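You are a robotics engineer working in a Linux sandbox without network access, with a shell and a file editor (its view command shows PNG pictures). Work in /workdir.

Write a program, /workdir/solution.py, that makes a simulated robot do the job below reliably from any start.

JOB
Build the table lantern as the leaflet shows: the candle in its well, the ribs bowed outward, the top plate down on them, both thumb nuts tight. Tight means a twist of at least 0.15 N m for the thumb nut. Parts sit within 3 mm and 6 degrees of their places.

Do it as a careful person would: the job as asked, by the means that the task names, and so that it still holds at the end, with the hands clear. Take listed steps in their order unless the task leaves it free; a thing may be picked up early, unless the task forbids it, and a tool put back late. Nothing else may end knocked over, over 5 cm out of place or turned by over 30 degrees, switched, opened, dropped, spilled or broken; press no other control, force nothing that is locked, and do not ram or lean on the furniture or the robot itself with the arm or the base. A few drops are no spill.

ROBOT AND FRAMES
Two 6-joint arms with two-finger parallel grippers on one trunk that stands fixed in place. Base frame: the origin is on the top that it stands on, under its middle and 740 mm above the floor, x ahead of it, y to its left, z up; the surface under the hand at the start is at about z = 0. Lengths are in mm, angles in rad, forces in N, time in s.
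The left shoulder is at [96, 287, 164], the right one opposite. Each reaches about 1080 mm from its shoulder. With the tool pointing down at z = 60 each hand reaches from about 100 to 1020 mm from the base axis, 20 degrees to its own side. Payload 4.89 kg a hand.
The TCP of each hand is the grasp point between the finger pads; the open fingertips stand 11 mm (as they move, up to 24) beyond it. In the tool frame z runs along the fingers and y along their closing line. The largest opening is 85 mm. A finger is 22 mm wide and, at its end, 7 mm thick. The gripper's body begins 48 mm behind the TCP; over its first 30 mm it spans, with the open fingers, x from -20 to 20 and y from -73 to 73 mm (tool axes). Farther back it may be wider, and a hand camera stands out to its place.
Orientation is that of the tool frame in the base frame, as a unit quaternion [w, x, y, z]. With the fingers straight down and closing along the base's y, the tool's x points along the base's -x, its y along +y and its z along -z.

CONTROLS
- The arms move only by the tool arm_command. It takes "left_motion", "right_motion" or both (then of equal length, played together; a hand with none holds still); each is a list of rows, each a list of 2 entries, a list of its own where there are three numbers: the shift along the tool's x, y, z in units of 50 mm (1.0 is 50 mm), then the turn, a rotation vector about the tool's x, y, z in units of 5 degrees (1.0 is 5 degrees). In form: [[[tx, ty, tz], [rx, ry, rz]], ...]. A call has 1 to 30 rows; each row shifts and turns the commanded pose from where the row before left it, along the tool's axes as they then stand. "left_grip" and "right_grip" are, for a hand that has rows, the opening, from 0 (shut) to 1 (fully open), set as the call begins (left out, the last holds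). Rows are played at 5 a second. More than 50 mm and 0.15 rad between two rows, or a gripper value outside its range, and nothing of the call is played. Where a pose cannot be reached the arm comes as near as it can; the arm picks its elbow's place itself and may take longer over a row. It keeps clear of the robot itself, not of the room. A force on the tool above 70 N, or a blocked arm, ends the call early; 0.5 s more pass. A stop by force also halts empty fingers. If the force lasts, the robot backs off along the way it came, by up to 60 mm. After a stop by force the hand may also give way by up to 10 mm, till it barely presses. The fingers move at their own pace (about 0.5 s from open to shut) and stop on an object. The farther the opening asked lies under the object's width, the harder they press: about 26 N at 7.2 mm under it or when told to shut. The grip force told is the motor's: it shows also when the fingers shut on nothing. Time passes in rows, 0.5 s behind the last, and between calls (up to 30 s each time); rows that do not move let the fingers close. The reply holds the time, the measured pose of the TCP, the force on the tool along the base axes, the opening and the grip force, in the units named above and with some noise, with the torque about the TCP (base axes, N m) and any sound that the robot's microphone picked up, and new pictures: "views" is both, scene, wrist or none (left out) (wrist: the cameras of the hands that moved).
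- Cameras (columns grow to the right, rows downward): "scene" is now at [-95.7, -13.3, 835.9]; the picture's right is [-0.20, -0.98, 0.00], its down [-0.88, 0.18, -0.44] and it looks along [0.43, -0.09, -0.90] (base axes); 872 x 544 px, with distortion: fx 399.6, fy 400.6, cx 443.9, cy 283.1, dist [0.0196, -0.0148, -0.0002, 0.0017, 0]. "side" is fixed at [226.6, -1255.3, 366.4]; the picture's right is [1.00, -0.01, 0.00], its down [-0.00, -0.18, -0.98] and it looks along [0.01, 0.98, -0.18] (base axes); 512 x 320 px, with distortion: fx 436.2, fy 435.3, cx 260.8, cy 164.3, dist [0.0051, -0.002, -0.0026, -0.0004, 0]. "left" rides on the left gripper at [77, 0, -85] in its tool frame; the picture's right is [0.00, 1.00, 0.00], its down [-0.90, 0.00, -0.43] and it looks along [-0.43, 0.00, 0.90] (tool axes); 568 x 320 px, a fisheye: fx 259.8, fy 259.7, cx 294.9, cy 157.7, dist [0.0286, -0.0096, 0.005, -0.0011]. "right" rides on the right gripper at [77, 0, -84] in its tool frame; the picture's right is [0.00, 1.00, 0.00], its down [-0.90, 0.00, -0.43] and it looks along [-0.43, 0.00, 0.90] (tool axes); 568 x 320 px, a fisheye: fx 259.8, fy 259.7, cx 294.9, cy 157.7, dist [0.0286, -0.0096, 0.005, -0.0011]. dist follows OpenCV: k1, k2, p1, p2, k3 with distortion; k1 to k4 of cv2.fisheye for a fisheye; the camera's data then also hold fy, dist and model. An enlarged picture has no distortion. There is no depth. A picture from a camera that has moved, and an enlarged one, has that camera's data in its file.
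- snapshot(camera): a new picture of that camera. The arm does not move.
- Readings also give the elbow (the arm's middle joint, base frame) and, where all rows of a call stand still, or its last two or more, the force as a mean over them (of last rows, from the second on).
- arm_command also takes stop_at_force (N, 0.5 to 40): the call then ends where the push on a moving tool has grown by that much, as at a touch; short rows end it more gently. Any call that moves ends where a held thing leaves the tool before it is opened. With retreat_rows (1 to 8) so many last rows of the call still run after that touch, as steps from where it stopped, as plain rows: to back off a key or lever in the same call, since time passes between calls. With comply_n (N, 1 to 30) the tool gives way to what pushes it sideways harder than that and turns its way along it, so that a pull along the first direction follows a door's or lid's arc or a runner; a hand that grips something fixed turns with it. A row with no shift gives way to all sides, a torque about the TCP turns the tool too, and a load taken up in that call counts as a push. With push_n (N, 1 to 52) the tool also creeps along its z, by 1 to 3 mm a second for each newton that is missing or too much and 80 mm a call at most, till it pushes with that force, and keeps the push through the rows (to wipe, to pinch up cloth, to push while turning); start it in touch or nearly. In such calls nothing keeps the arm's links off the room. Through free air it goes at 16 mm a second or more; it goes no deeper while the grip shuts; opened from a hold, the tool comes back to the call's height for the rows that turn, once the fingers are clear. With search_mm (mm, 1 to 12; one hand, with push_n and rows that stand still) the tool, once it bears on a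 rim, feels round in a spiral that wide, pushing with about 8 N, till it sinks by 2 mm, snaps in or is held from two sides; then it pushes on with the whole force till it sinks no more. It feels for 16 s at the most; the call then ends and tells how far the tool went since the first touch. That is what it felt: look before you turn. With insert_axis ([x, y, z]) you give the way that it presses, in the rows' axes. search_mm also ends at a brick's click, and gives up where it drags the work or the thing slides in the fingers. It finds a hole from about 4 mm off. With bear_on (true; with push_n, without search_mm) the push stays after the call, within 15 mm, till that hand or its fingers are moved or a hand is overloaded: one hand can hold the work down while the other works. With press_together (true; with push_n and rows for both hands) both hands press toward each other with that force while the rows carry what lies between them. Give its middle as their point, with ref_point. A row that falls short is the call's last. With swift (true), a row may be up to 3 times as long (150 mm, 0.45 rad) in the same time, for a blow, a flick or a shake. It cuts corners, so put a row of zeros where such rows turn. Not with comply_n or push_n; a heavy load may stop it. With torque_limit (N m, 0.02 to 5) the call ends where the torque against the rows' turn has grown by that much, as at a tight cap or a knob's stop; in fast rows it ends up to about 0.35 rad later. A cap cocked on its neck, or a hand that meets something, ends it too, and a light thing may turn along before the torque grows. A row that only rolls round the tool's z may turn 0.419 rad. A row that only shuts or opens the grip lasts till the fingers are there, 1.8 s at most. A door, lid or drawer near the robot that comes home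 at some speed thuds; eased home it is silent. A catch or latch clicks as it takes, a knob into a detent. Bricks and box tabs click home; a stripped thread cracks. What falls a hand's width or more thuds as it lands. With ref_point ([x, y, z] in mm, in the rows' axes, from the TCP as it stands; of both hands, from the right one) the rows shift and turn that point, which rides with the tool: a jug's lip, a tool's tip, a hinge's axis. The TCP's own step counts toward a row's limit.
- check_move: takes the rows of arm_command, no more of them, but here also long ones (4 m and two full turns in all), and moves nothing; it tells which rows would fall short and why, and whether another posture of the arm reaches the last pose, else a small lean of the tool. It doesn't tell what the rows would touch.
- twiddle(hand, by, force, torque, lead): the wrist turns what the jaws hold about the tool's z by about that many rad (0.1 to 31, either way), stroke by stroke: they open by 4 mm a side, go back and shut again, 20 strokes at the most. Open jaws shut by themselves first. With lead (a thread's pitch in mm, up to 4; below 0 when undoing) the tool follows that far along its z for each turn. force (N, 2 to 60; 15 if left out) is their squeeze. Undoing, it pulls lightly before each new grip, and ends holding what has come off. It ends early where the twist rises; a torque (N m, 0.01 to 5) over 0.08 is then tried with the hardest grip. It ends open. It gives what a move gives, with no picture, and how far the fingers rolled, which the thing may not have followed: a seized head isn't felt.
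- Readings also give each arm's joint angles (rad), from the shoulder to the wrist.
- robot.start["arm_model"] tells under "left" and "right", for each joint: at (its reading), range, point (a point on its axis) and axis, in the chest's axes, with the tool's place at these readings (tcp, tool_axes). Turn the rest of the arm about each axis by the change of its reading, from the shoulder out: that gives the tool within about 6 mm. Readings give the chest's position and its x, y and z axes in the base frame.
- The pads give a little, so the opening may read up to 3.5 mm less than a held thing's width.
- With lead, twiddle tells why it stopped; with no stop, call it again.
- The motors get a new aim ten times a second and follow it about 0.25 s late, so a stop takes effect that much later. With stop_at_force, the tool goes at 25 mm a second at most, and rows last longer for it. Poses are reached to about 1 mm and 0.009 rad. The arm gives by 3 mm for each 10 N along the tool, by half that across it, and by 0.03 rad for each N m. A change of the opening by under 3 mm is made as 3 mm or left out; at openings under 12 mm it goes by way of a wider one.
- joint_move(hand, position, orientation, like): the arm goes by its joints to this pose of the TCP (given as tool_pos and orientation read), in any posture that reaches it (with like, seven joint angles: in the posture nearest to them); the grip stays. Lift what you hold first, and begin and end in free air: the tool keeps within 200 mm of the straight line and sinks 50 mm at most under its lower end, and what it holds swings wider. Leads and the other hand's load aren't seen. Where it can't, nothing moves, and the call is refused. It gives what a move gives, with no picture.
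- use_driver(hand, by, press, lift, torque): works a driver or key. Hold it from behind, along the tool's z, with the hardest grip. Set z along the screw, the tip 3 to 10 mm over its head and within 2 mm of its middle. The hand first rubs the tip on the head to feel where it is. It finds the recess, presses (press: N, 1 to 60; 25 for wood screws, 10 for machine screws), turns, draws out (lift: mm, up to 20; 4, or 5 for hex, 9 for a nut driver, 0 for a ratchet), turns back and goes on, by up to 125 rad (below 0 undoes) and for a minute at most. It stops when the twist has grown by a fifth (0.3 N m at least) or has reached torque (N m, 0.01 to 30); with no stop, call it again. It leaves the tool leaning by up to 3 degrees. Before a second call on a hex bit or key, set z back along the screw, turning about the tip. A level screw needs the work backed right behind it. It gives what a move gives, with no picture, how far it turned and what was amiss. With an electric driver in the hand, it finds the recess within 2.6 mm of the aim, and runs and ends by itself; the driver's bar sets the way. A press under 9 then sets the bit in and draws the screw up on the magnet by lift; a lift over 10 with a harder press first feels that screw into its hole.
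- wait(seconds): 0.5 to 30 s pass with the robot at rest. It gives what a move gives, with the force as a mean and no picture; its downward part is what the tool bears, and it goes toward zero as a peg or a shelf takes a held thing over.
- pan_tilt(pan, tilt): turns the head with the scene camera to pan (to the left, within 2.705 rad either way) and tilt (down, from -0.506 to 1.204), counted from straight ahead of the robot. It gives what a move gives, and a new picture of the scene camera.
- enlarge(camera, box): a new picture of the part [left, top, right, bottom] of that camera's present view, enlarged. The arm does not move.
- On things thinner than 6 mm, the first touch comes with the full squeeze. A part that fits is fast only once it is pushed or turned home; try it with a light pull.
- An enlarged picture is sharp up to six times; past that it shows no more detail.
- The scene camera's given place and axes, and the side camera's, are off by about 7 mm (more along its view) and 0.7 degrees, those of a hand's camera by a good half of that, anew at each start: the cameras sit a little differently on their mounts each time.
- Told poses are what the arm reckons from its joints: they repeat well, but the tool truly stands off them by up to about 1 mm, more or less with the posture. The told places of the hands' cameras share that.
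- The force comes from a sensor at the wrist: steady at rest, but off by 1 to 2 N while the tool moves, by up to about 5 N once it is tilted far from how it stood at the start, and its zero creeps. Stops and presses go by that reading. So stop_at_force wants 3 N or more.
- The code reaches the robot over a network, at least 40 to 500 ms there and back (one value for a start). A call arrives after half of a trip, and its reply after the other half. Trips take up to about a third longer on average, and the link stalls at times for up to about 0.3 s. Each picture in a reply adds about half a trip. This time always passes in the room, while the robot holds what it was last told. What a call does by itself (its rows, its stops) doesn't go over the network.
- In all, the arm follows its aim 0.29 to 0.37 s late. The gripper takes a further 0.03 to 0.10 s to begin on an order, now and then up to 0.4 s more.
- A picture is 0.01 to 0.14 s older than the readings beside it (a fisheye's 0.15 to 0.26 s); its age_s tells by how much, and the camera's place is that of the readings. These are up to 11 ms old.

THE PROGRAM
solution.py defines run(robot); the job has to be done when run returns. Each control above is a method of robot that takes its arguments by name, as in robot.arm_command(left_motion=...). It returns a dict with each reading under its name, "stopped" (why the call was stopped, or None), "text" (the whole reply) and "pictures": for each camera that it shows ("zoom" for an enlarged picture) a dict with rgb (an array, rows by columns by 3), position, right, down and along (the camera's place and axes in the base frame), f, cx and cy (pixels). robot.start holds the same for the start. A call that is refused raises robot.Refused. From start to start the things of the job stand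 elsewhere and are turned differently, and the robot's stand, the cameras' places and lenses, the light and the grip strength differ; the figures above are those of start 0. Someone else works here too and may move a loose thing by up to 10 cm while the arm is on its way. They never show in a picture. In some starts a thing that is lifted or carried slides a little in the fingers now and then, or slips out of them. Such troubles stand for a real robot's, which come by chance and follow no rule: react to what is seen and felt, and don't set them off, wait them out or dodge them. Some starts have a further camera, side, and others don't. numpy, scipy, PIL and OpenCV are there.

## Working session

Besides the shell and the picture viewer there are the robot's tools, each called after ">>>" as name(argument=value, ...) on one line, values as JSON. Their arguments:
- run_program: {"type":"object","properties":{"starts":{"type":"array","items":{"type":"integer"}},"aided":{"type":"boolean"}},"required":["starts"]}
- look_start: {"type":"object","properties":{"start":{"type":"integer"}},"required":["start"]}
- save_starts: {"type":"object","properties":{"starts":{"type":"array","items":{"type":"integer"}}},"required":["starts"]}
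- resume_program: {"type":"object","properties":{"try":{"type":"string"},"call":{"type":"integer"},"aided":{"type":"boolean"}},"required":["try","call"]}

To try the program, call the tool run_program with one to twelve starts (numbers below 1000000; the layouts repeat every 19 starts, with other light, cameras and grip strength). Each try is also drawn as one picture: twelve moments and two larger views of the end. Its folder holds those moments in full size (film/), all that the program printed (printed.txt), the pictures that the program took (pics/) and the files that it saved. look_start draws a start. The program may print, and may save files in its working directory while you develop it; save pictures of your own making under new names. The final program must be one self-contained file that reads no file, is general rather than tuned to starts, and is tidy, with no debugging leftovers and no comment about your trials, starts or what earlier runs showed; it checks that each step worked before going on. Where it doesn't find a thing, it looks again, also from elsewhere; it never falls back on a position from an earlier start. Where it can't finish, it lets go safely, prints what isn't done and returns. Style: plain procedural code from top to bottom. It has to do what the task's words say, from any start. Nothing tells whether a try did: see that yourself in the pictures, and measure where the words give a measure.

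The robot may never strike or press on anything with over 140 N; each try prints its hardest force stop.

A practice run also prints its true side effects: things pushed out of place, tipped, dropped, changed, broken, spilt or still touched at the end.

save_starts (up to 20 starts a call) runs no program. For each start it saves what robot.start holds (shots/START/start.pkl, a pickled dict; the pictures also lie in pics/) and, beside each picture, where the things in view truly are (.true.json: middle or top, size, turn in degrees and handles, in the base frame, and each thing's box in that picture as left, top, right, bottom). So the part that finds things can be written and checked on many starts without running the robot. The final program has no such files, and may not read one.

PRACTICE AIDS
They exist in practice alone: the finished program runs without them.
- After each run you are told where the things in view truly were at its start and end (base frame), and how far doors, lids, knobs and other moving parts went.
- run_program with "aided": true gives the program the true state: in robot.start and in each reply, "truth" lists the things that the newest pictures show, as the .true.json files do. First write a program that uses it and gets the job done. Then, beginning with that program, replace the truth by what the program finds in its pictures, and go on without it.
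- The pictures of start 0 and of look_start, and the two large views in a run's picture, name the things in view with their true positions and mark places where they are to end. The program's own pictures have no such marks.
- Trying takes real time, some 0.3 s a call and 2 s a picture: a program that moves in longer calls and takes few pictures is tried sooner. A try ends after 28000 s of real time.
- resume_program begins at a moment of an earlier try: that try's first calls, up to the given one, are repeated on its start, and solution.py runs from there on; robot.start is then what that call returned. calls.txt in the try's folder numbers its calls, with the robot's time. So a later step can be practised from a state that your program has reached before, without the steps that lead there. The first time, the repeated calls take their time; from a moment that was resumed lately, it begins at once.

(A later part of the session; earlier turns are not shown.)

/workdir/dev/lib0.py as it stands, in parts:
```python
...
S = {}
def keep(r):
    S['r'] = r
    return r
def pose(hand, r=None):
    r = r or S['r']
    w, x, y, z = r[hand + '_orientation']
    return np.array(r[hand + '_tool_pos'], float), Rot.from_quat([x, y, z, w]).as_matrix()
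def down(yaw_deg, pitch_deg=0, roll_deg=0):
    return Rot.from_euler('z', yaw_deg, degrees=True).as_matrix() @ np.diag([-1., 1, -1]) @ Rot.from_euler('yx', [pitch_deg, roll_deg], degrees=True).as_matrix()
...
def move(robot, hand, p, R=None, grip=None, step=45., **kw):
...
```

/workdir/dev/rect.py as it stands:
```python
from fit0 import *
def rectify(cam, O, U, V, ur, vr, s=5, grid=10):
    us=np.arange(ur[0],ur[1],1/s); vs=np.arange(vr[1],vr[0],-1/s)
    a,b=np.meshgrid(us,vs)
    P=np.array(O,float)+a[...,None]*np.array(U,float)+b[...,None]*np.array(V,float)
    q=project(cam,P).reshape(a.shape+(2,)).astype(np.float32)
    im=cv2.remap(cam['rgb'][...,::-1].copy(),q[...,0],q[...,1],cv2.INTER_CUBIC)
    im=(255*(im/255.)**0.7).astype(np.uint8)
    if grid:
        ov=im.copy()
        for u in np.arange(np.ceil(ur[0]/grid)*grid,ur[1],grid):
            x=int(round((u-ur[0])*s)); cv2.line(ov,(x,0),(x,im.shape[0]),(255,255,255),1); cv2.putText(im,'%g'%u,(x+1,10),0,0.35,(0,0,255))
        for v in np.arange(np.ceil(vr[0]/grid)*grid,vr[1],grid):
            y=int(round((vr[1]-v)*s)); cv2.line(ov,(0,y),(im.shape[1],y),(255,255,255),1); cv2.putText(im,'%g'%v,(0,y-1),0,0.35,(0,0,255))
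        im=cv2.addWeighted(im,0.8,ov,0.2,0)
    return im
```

View /workdir/tmp/a.png

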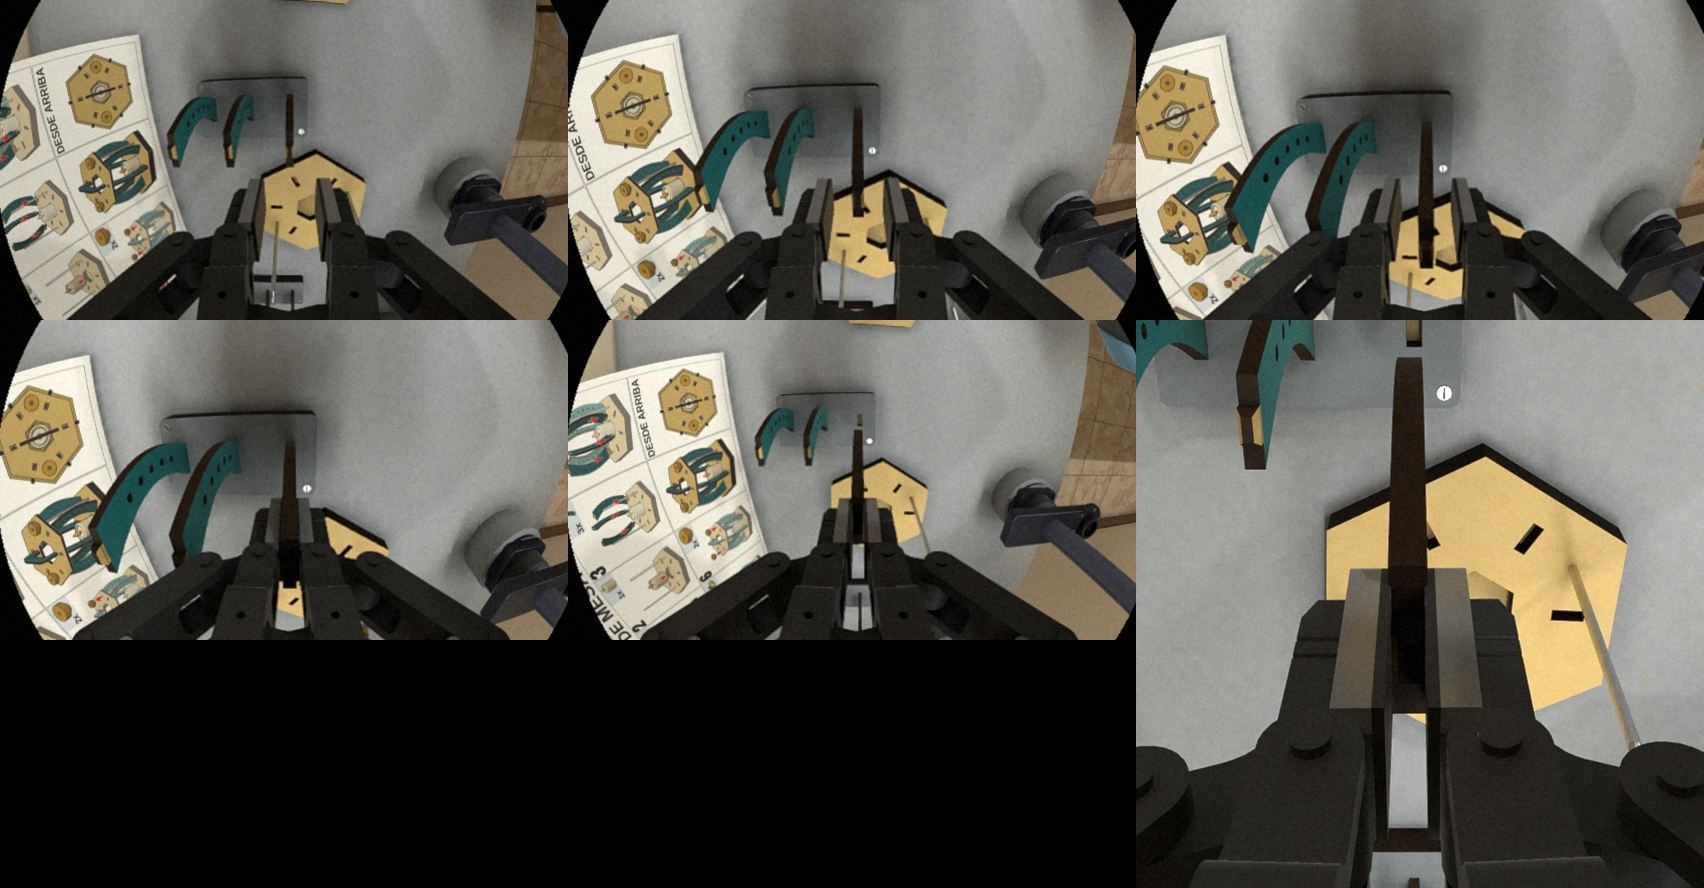

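View /workdir/tmp/b.png

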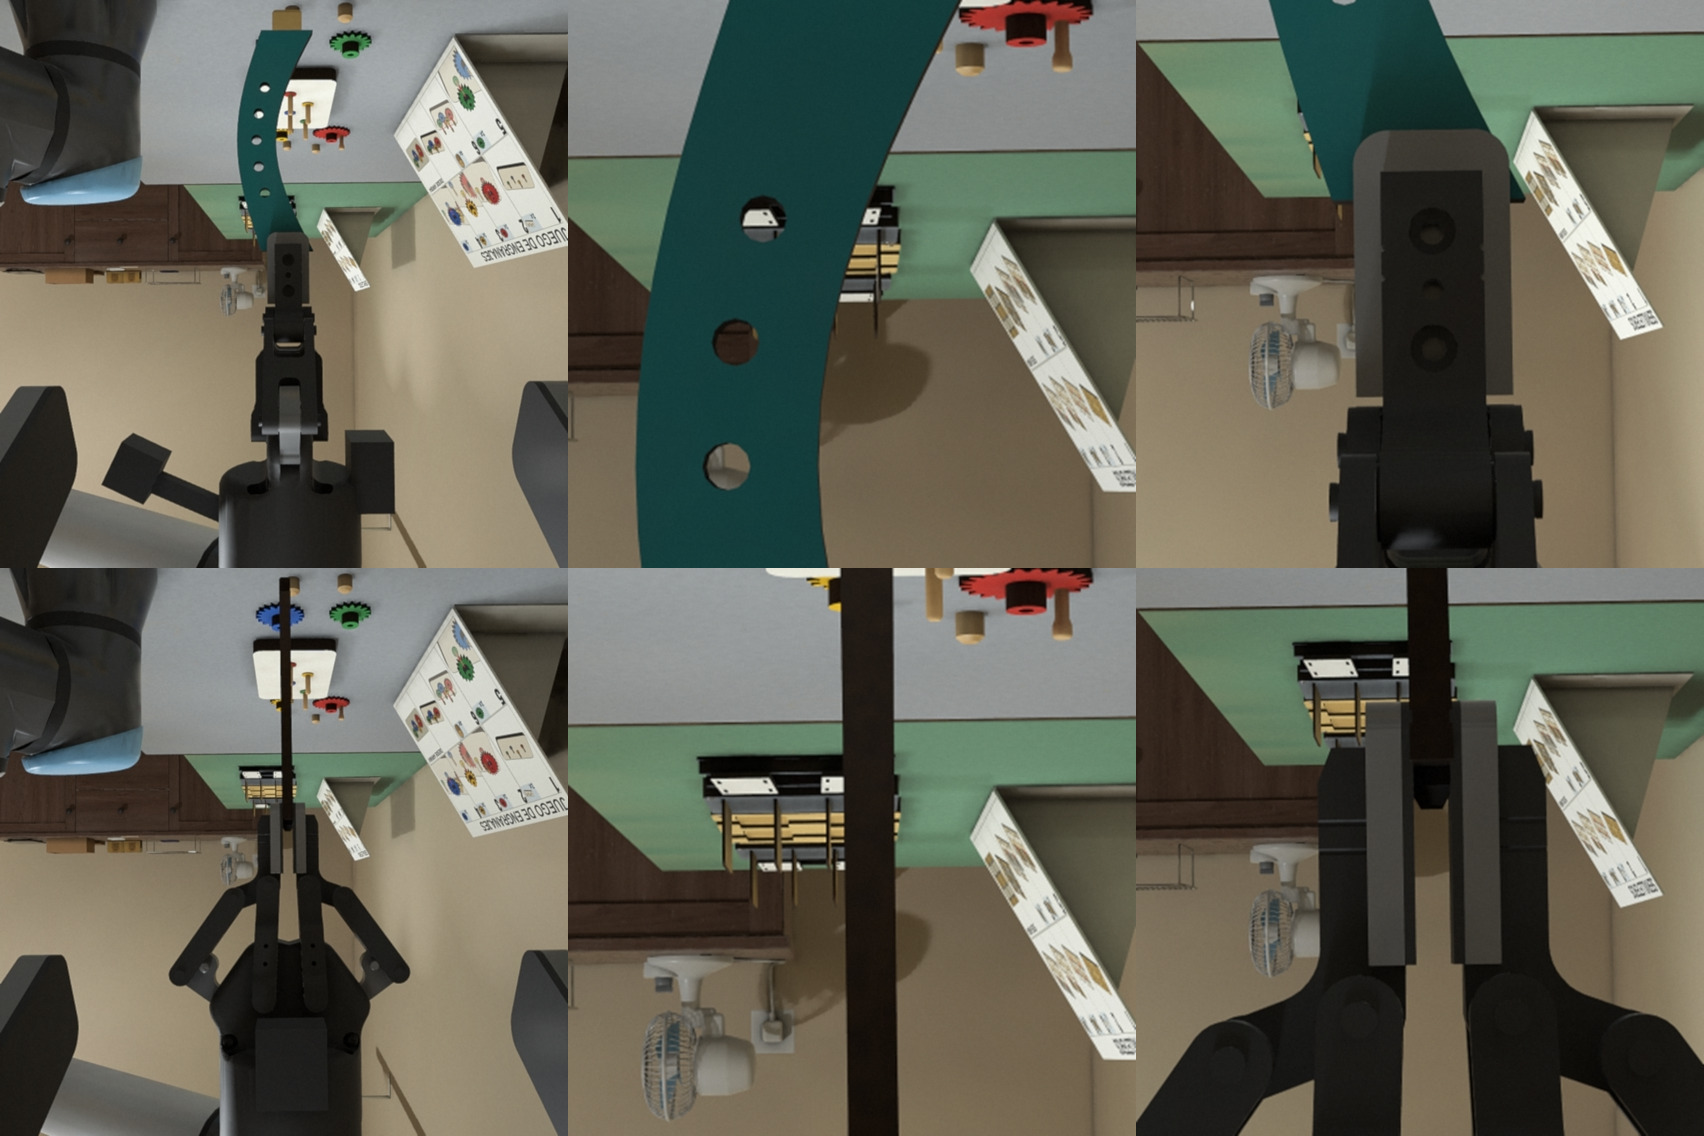

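```bash
cd /workdir; cat > /tmp/x.py <<'EOF'
import sys; sys.path.insert(0,'dev')
from rect import *
L=pickle.load(open('runs/007_start0/log.pkl','rb'))
a=rectify(L[7]['cam'],[270,-118,330],[1,0,0],[0,0,1],(-110,80),(-175,140),3.4)
b=rectify(L[9]['cam'],[270,-110,330],[1,0,0],[0,0,1],(-85,85),(-175,140),3.4)
c=rectify(L[7]['cam'],[270,-118,330],[1,0,0],[0,0,1],(-22,22),(-175,-131),12,grid=4)
d=rectify(L[17]['cam'],[270,-110,330],[1,0,0],[0,0,1],(-22,22),(-25,20),12,grid=4)
e=np.zeros((a.shape[0],c.shape[1],3),np.uint8); f=np.vstack([c,d])[:a.shape[0]]; e[:len(f)]=f
cv2.imwrite('tmp/a.png',np.hstack([a,b,e]))
EOF
python3 /tmp/x.py
```

```text
(no output)
```

View /workdir/tmp/a.png

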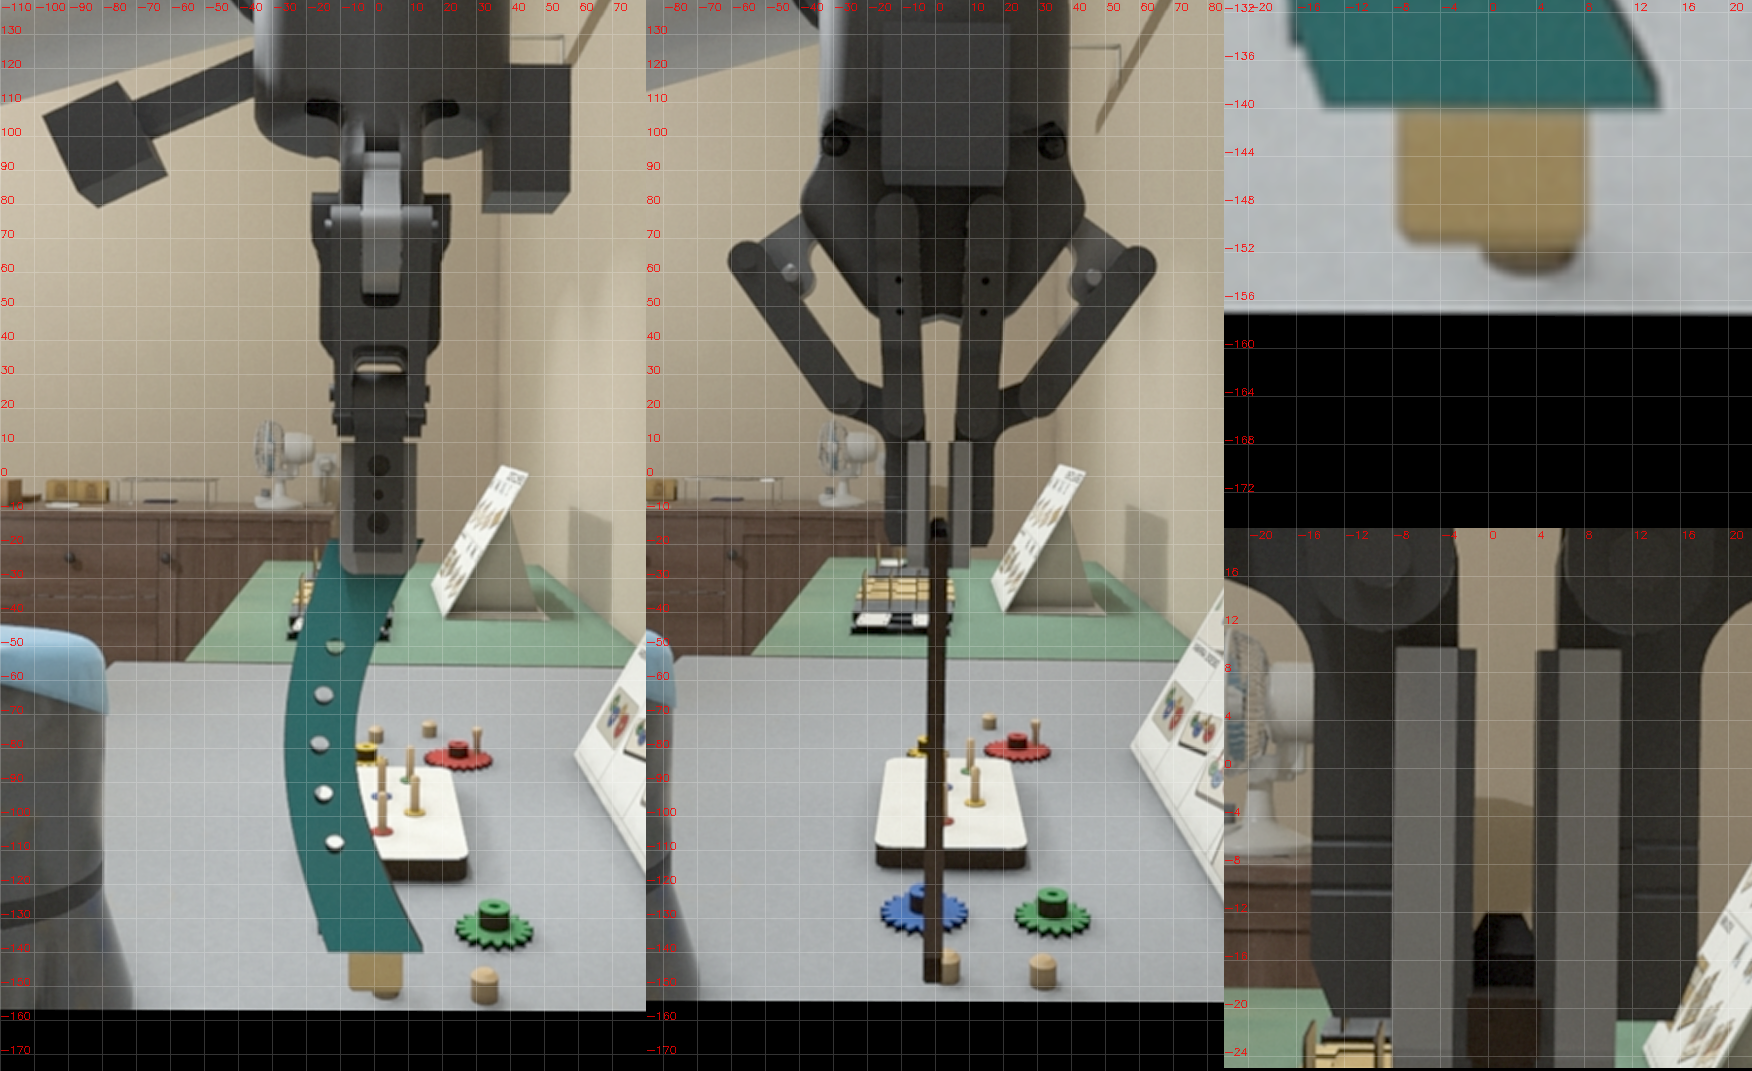

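```bash
cd /workdir; cat > dev/e5.py <<'EOF'
import io, contextlib
def mv(*a, **k):
    with contextlib.redirect_stdout(io.StringIO()):
        return move(*a, **k)
def run(robot):
    np.set_printoptions(suppress=True, linewidth=160)
    keep(robot.start)
    ribs = sorted([t['centre'] for t in robot.start['truth'] if t['name'] == 'lantern rib' and t['yaw'] < 0])
    p, R = pose('right')
    mv(robot, 'right', [p[0], p[1], 340])
    mv(robot, 'right', [ribs[0][0], ribs[0][1], 340], down(90), grip=0.25)
    for c in ribs:
        x, y = c[0], c[1] + 4
        out = []
        def note(r):
            p, R = pose('right')
            t = min((t for t in r['truth'] if t['name'] == 'lantern rib'), key=lambda t: np.linalg.norm(np.array(t['centre']) - p + [0, 0, 50]))
            d = np.array(t['centre']) - p - [0, -4, 75 - 124]
            out.append('%s t%d%s' % (d.round().astype(int).tolist(), t['tilt'], ' ' + r['stopped'] if r['stopped'] else ''))
            return d
        mv(robot, 'right', [x, y, 190], down(90), grip=0.25)
        mv(robot, 'right', [x, y, 124], down(90), step=20)
        r = keep(robot.arm_command(right_motion=[[[0, 0, 0], [0, 0, 0]]] * 2, right_grip=0))
        note(r)
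        f = r['right_gripper_force']
        for q, st in (([x, y, 144], 4), ([x, y, 190], 20), ([x, y, 300], 45), ([x, y - 100, 300], 45), ([x, y, 300], 45), ([x, y, 220], 45)):
            d = note(mv(robot, 'right', q, down(90), step=st))
        print('grip', f, out)
        if S['r']['right_width'] < 3: break
        mv(robot, 'right', [x, y, 124 + 15 - d[2]], down(90))
        r = mv(robot, 'right', [x, y, 123 - d[2]], down(90), step=2, stop_at_force=5)
        print('   put', r['right_tool_pos'][2] - 124 + d[2], r['right_ft_force'], r['stopped'])
        keep(robot.arm_command(right_motion=[[[0, 0, 0], [0, 0, 0]]] * 2, right_grip=0.25))
        mv(robot, 'right', [x, y, 200], down(90))
EOF
cat dev/lib0.py dev/e5.py > solution.py
```

```text
(no output)
```

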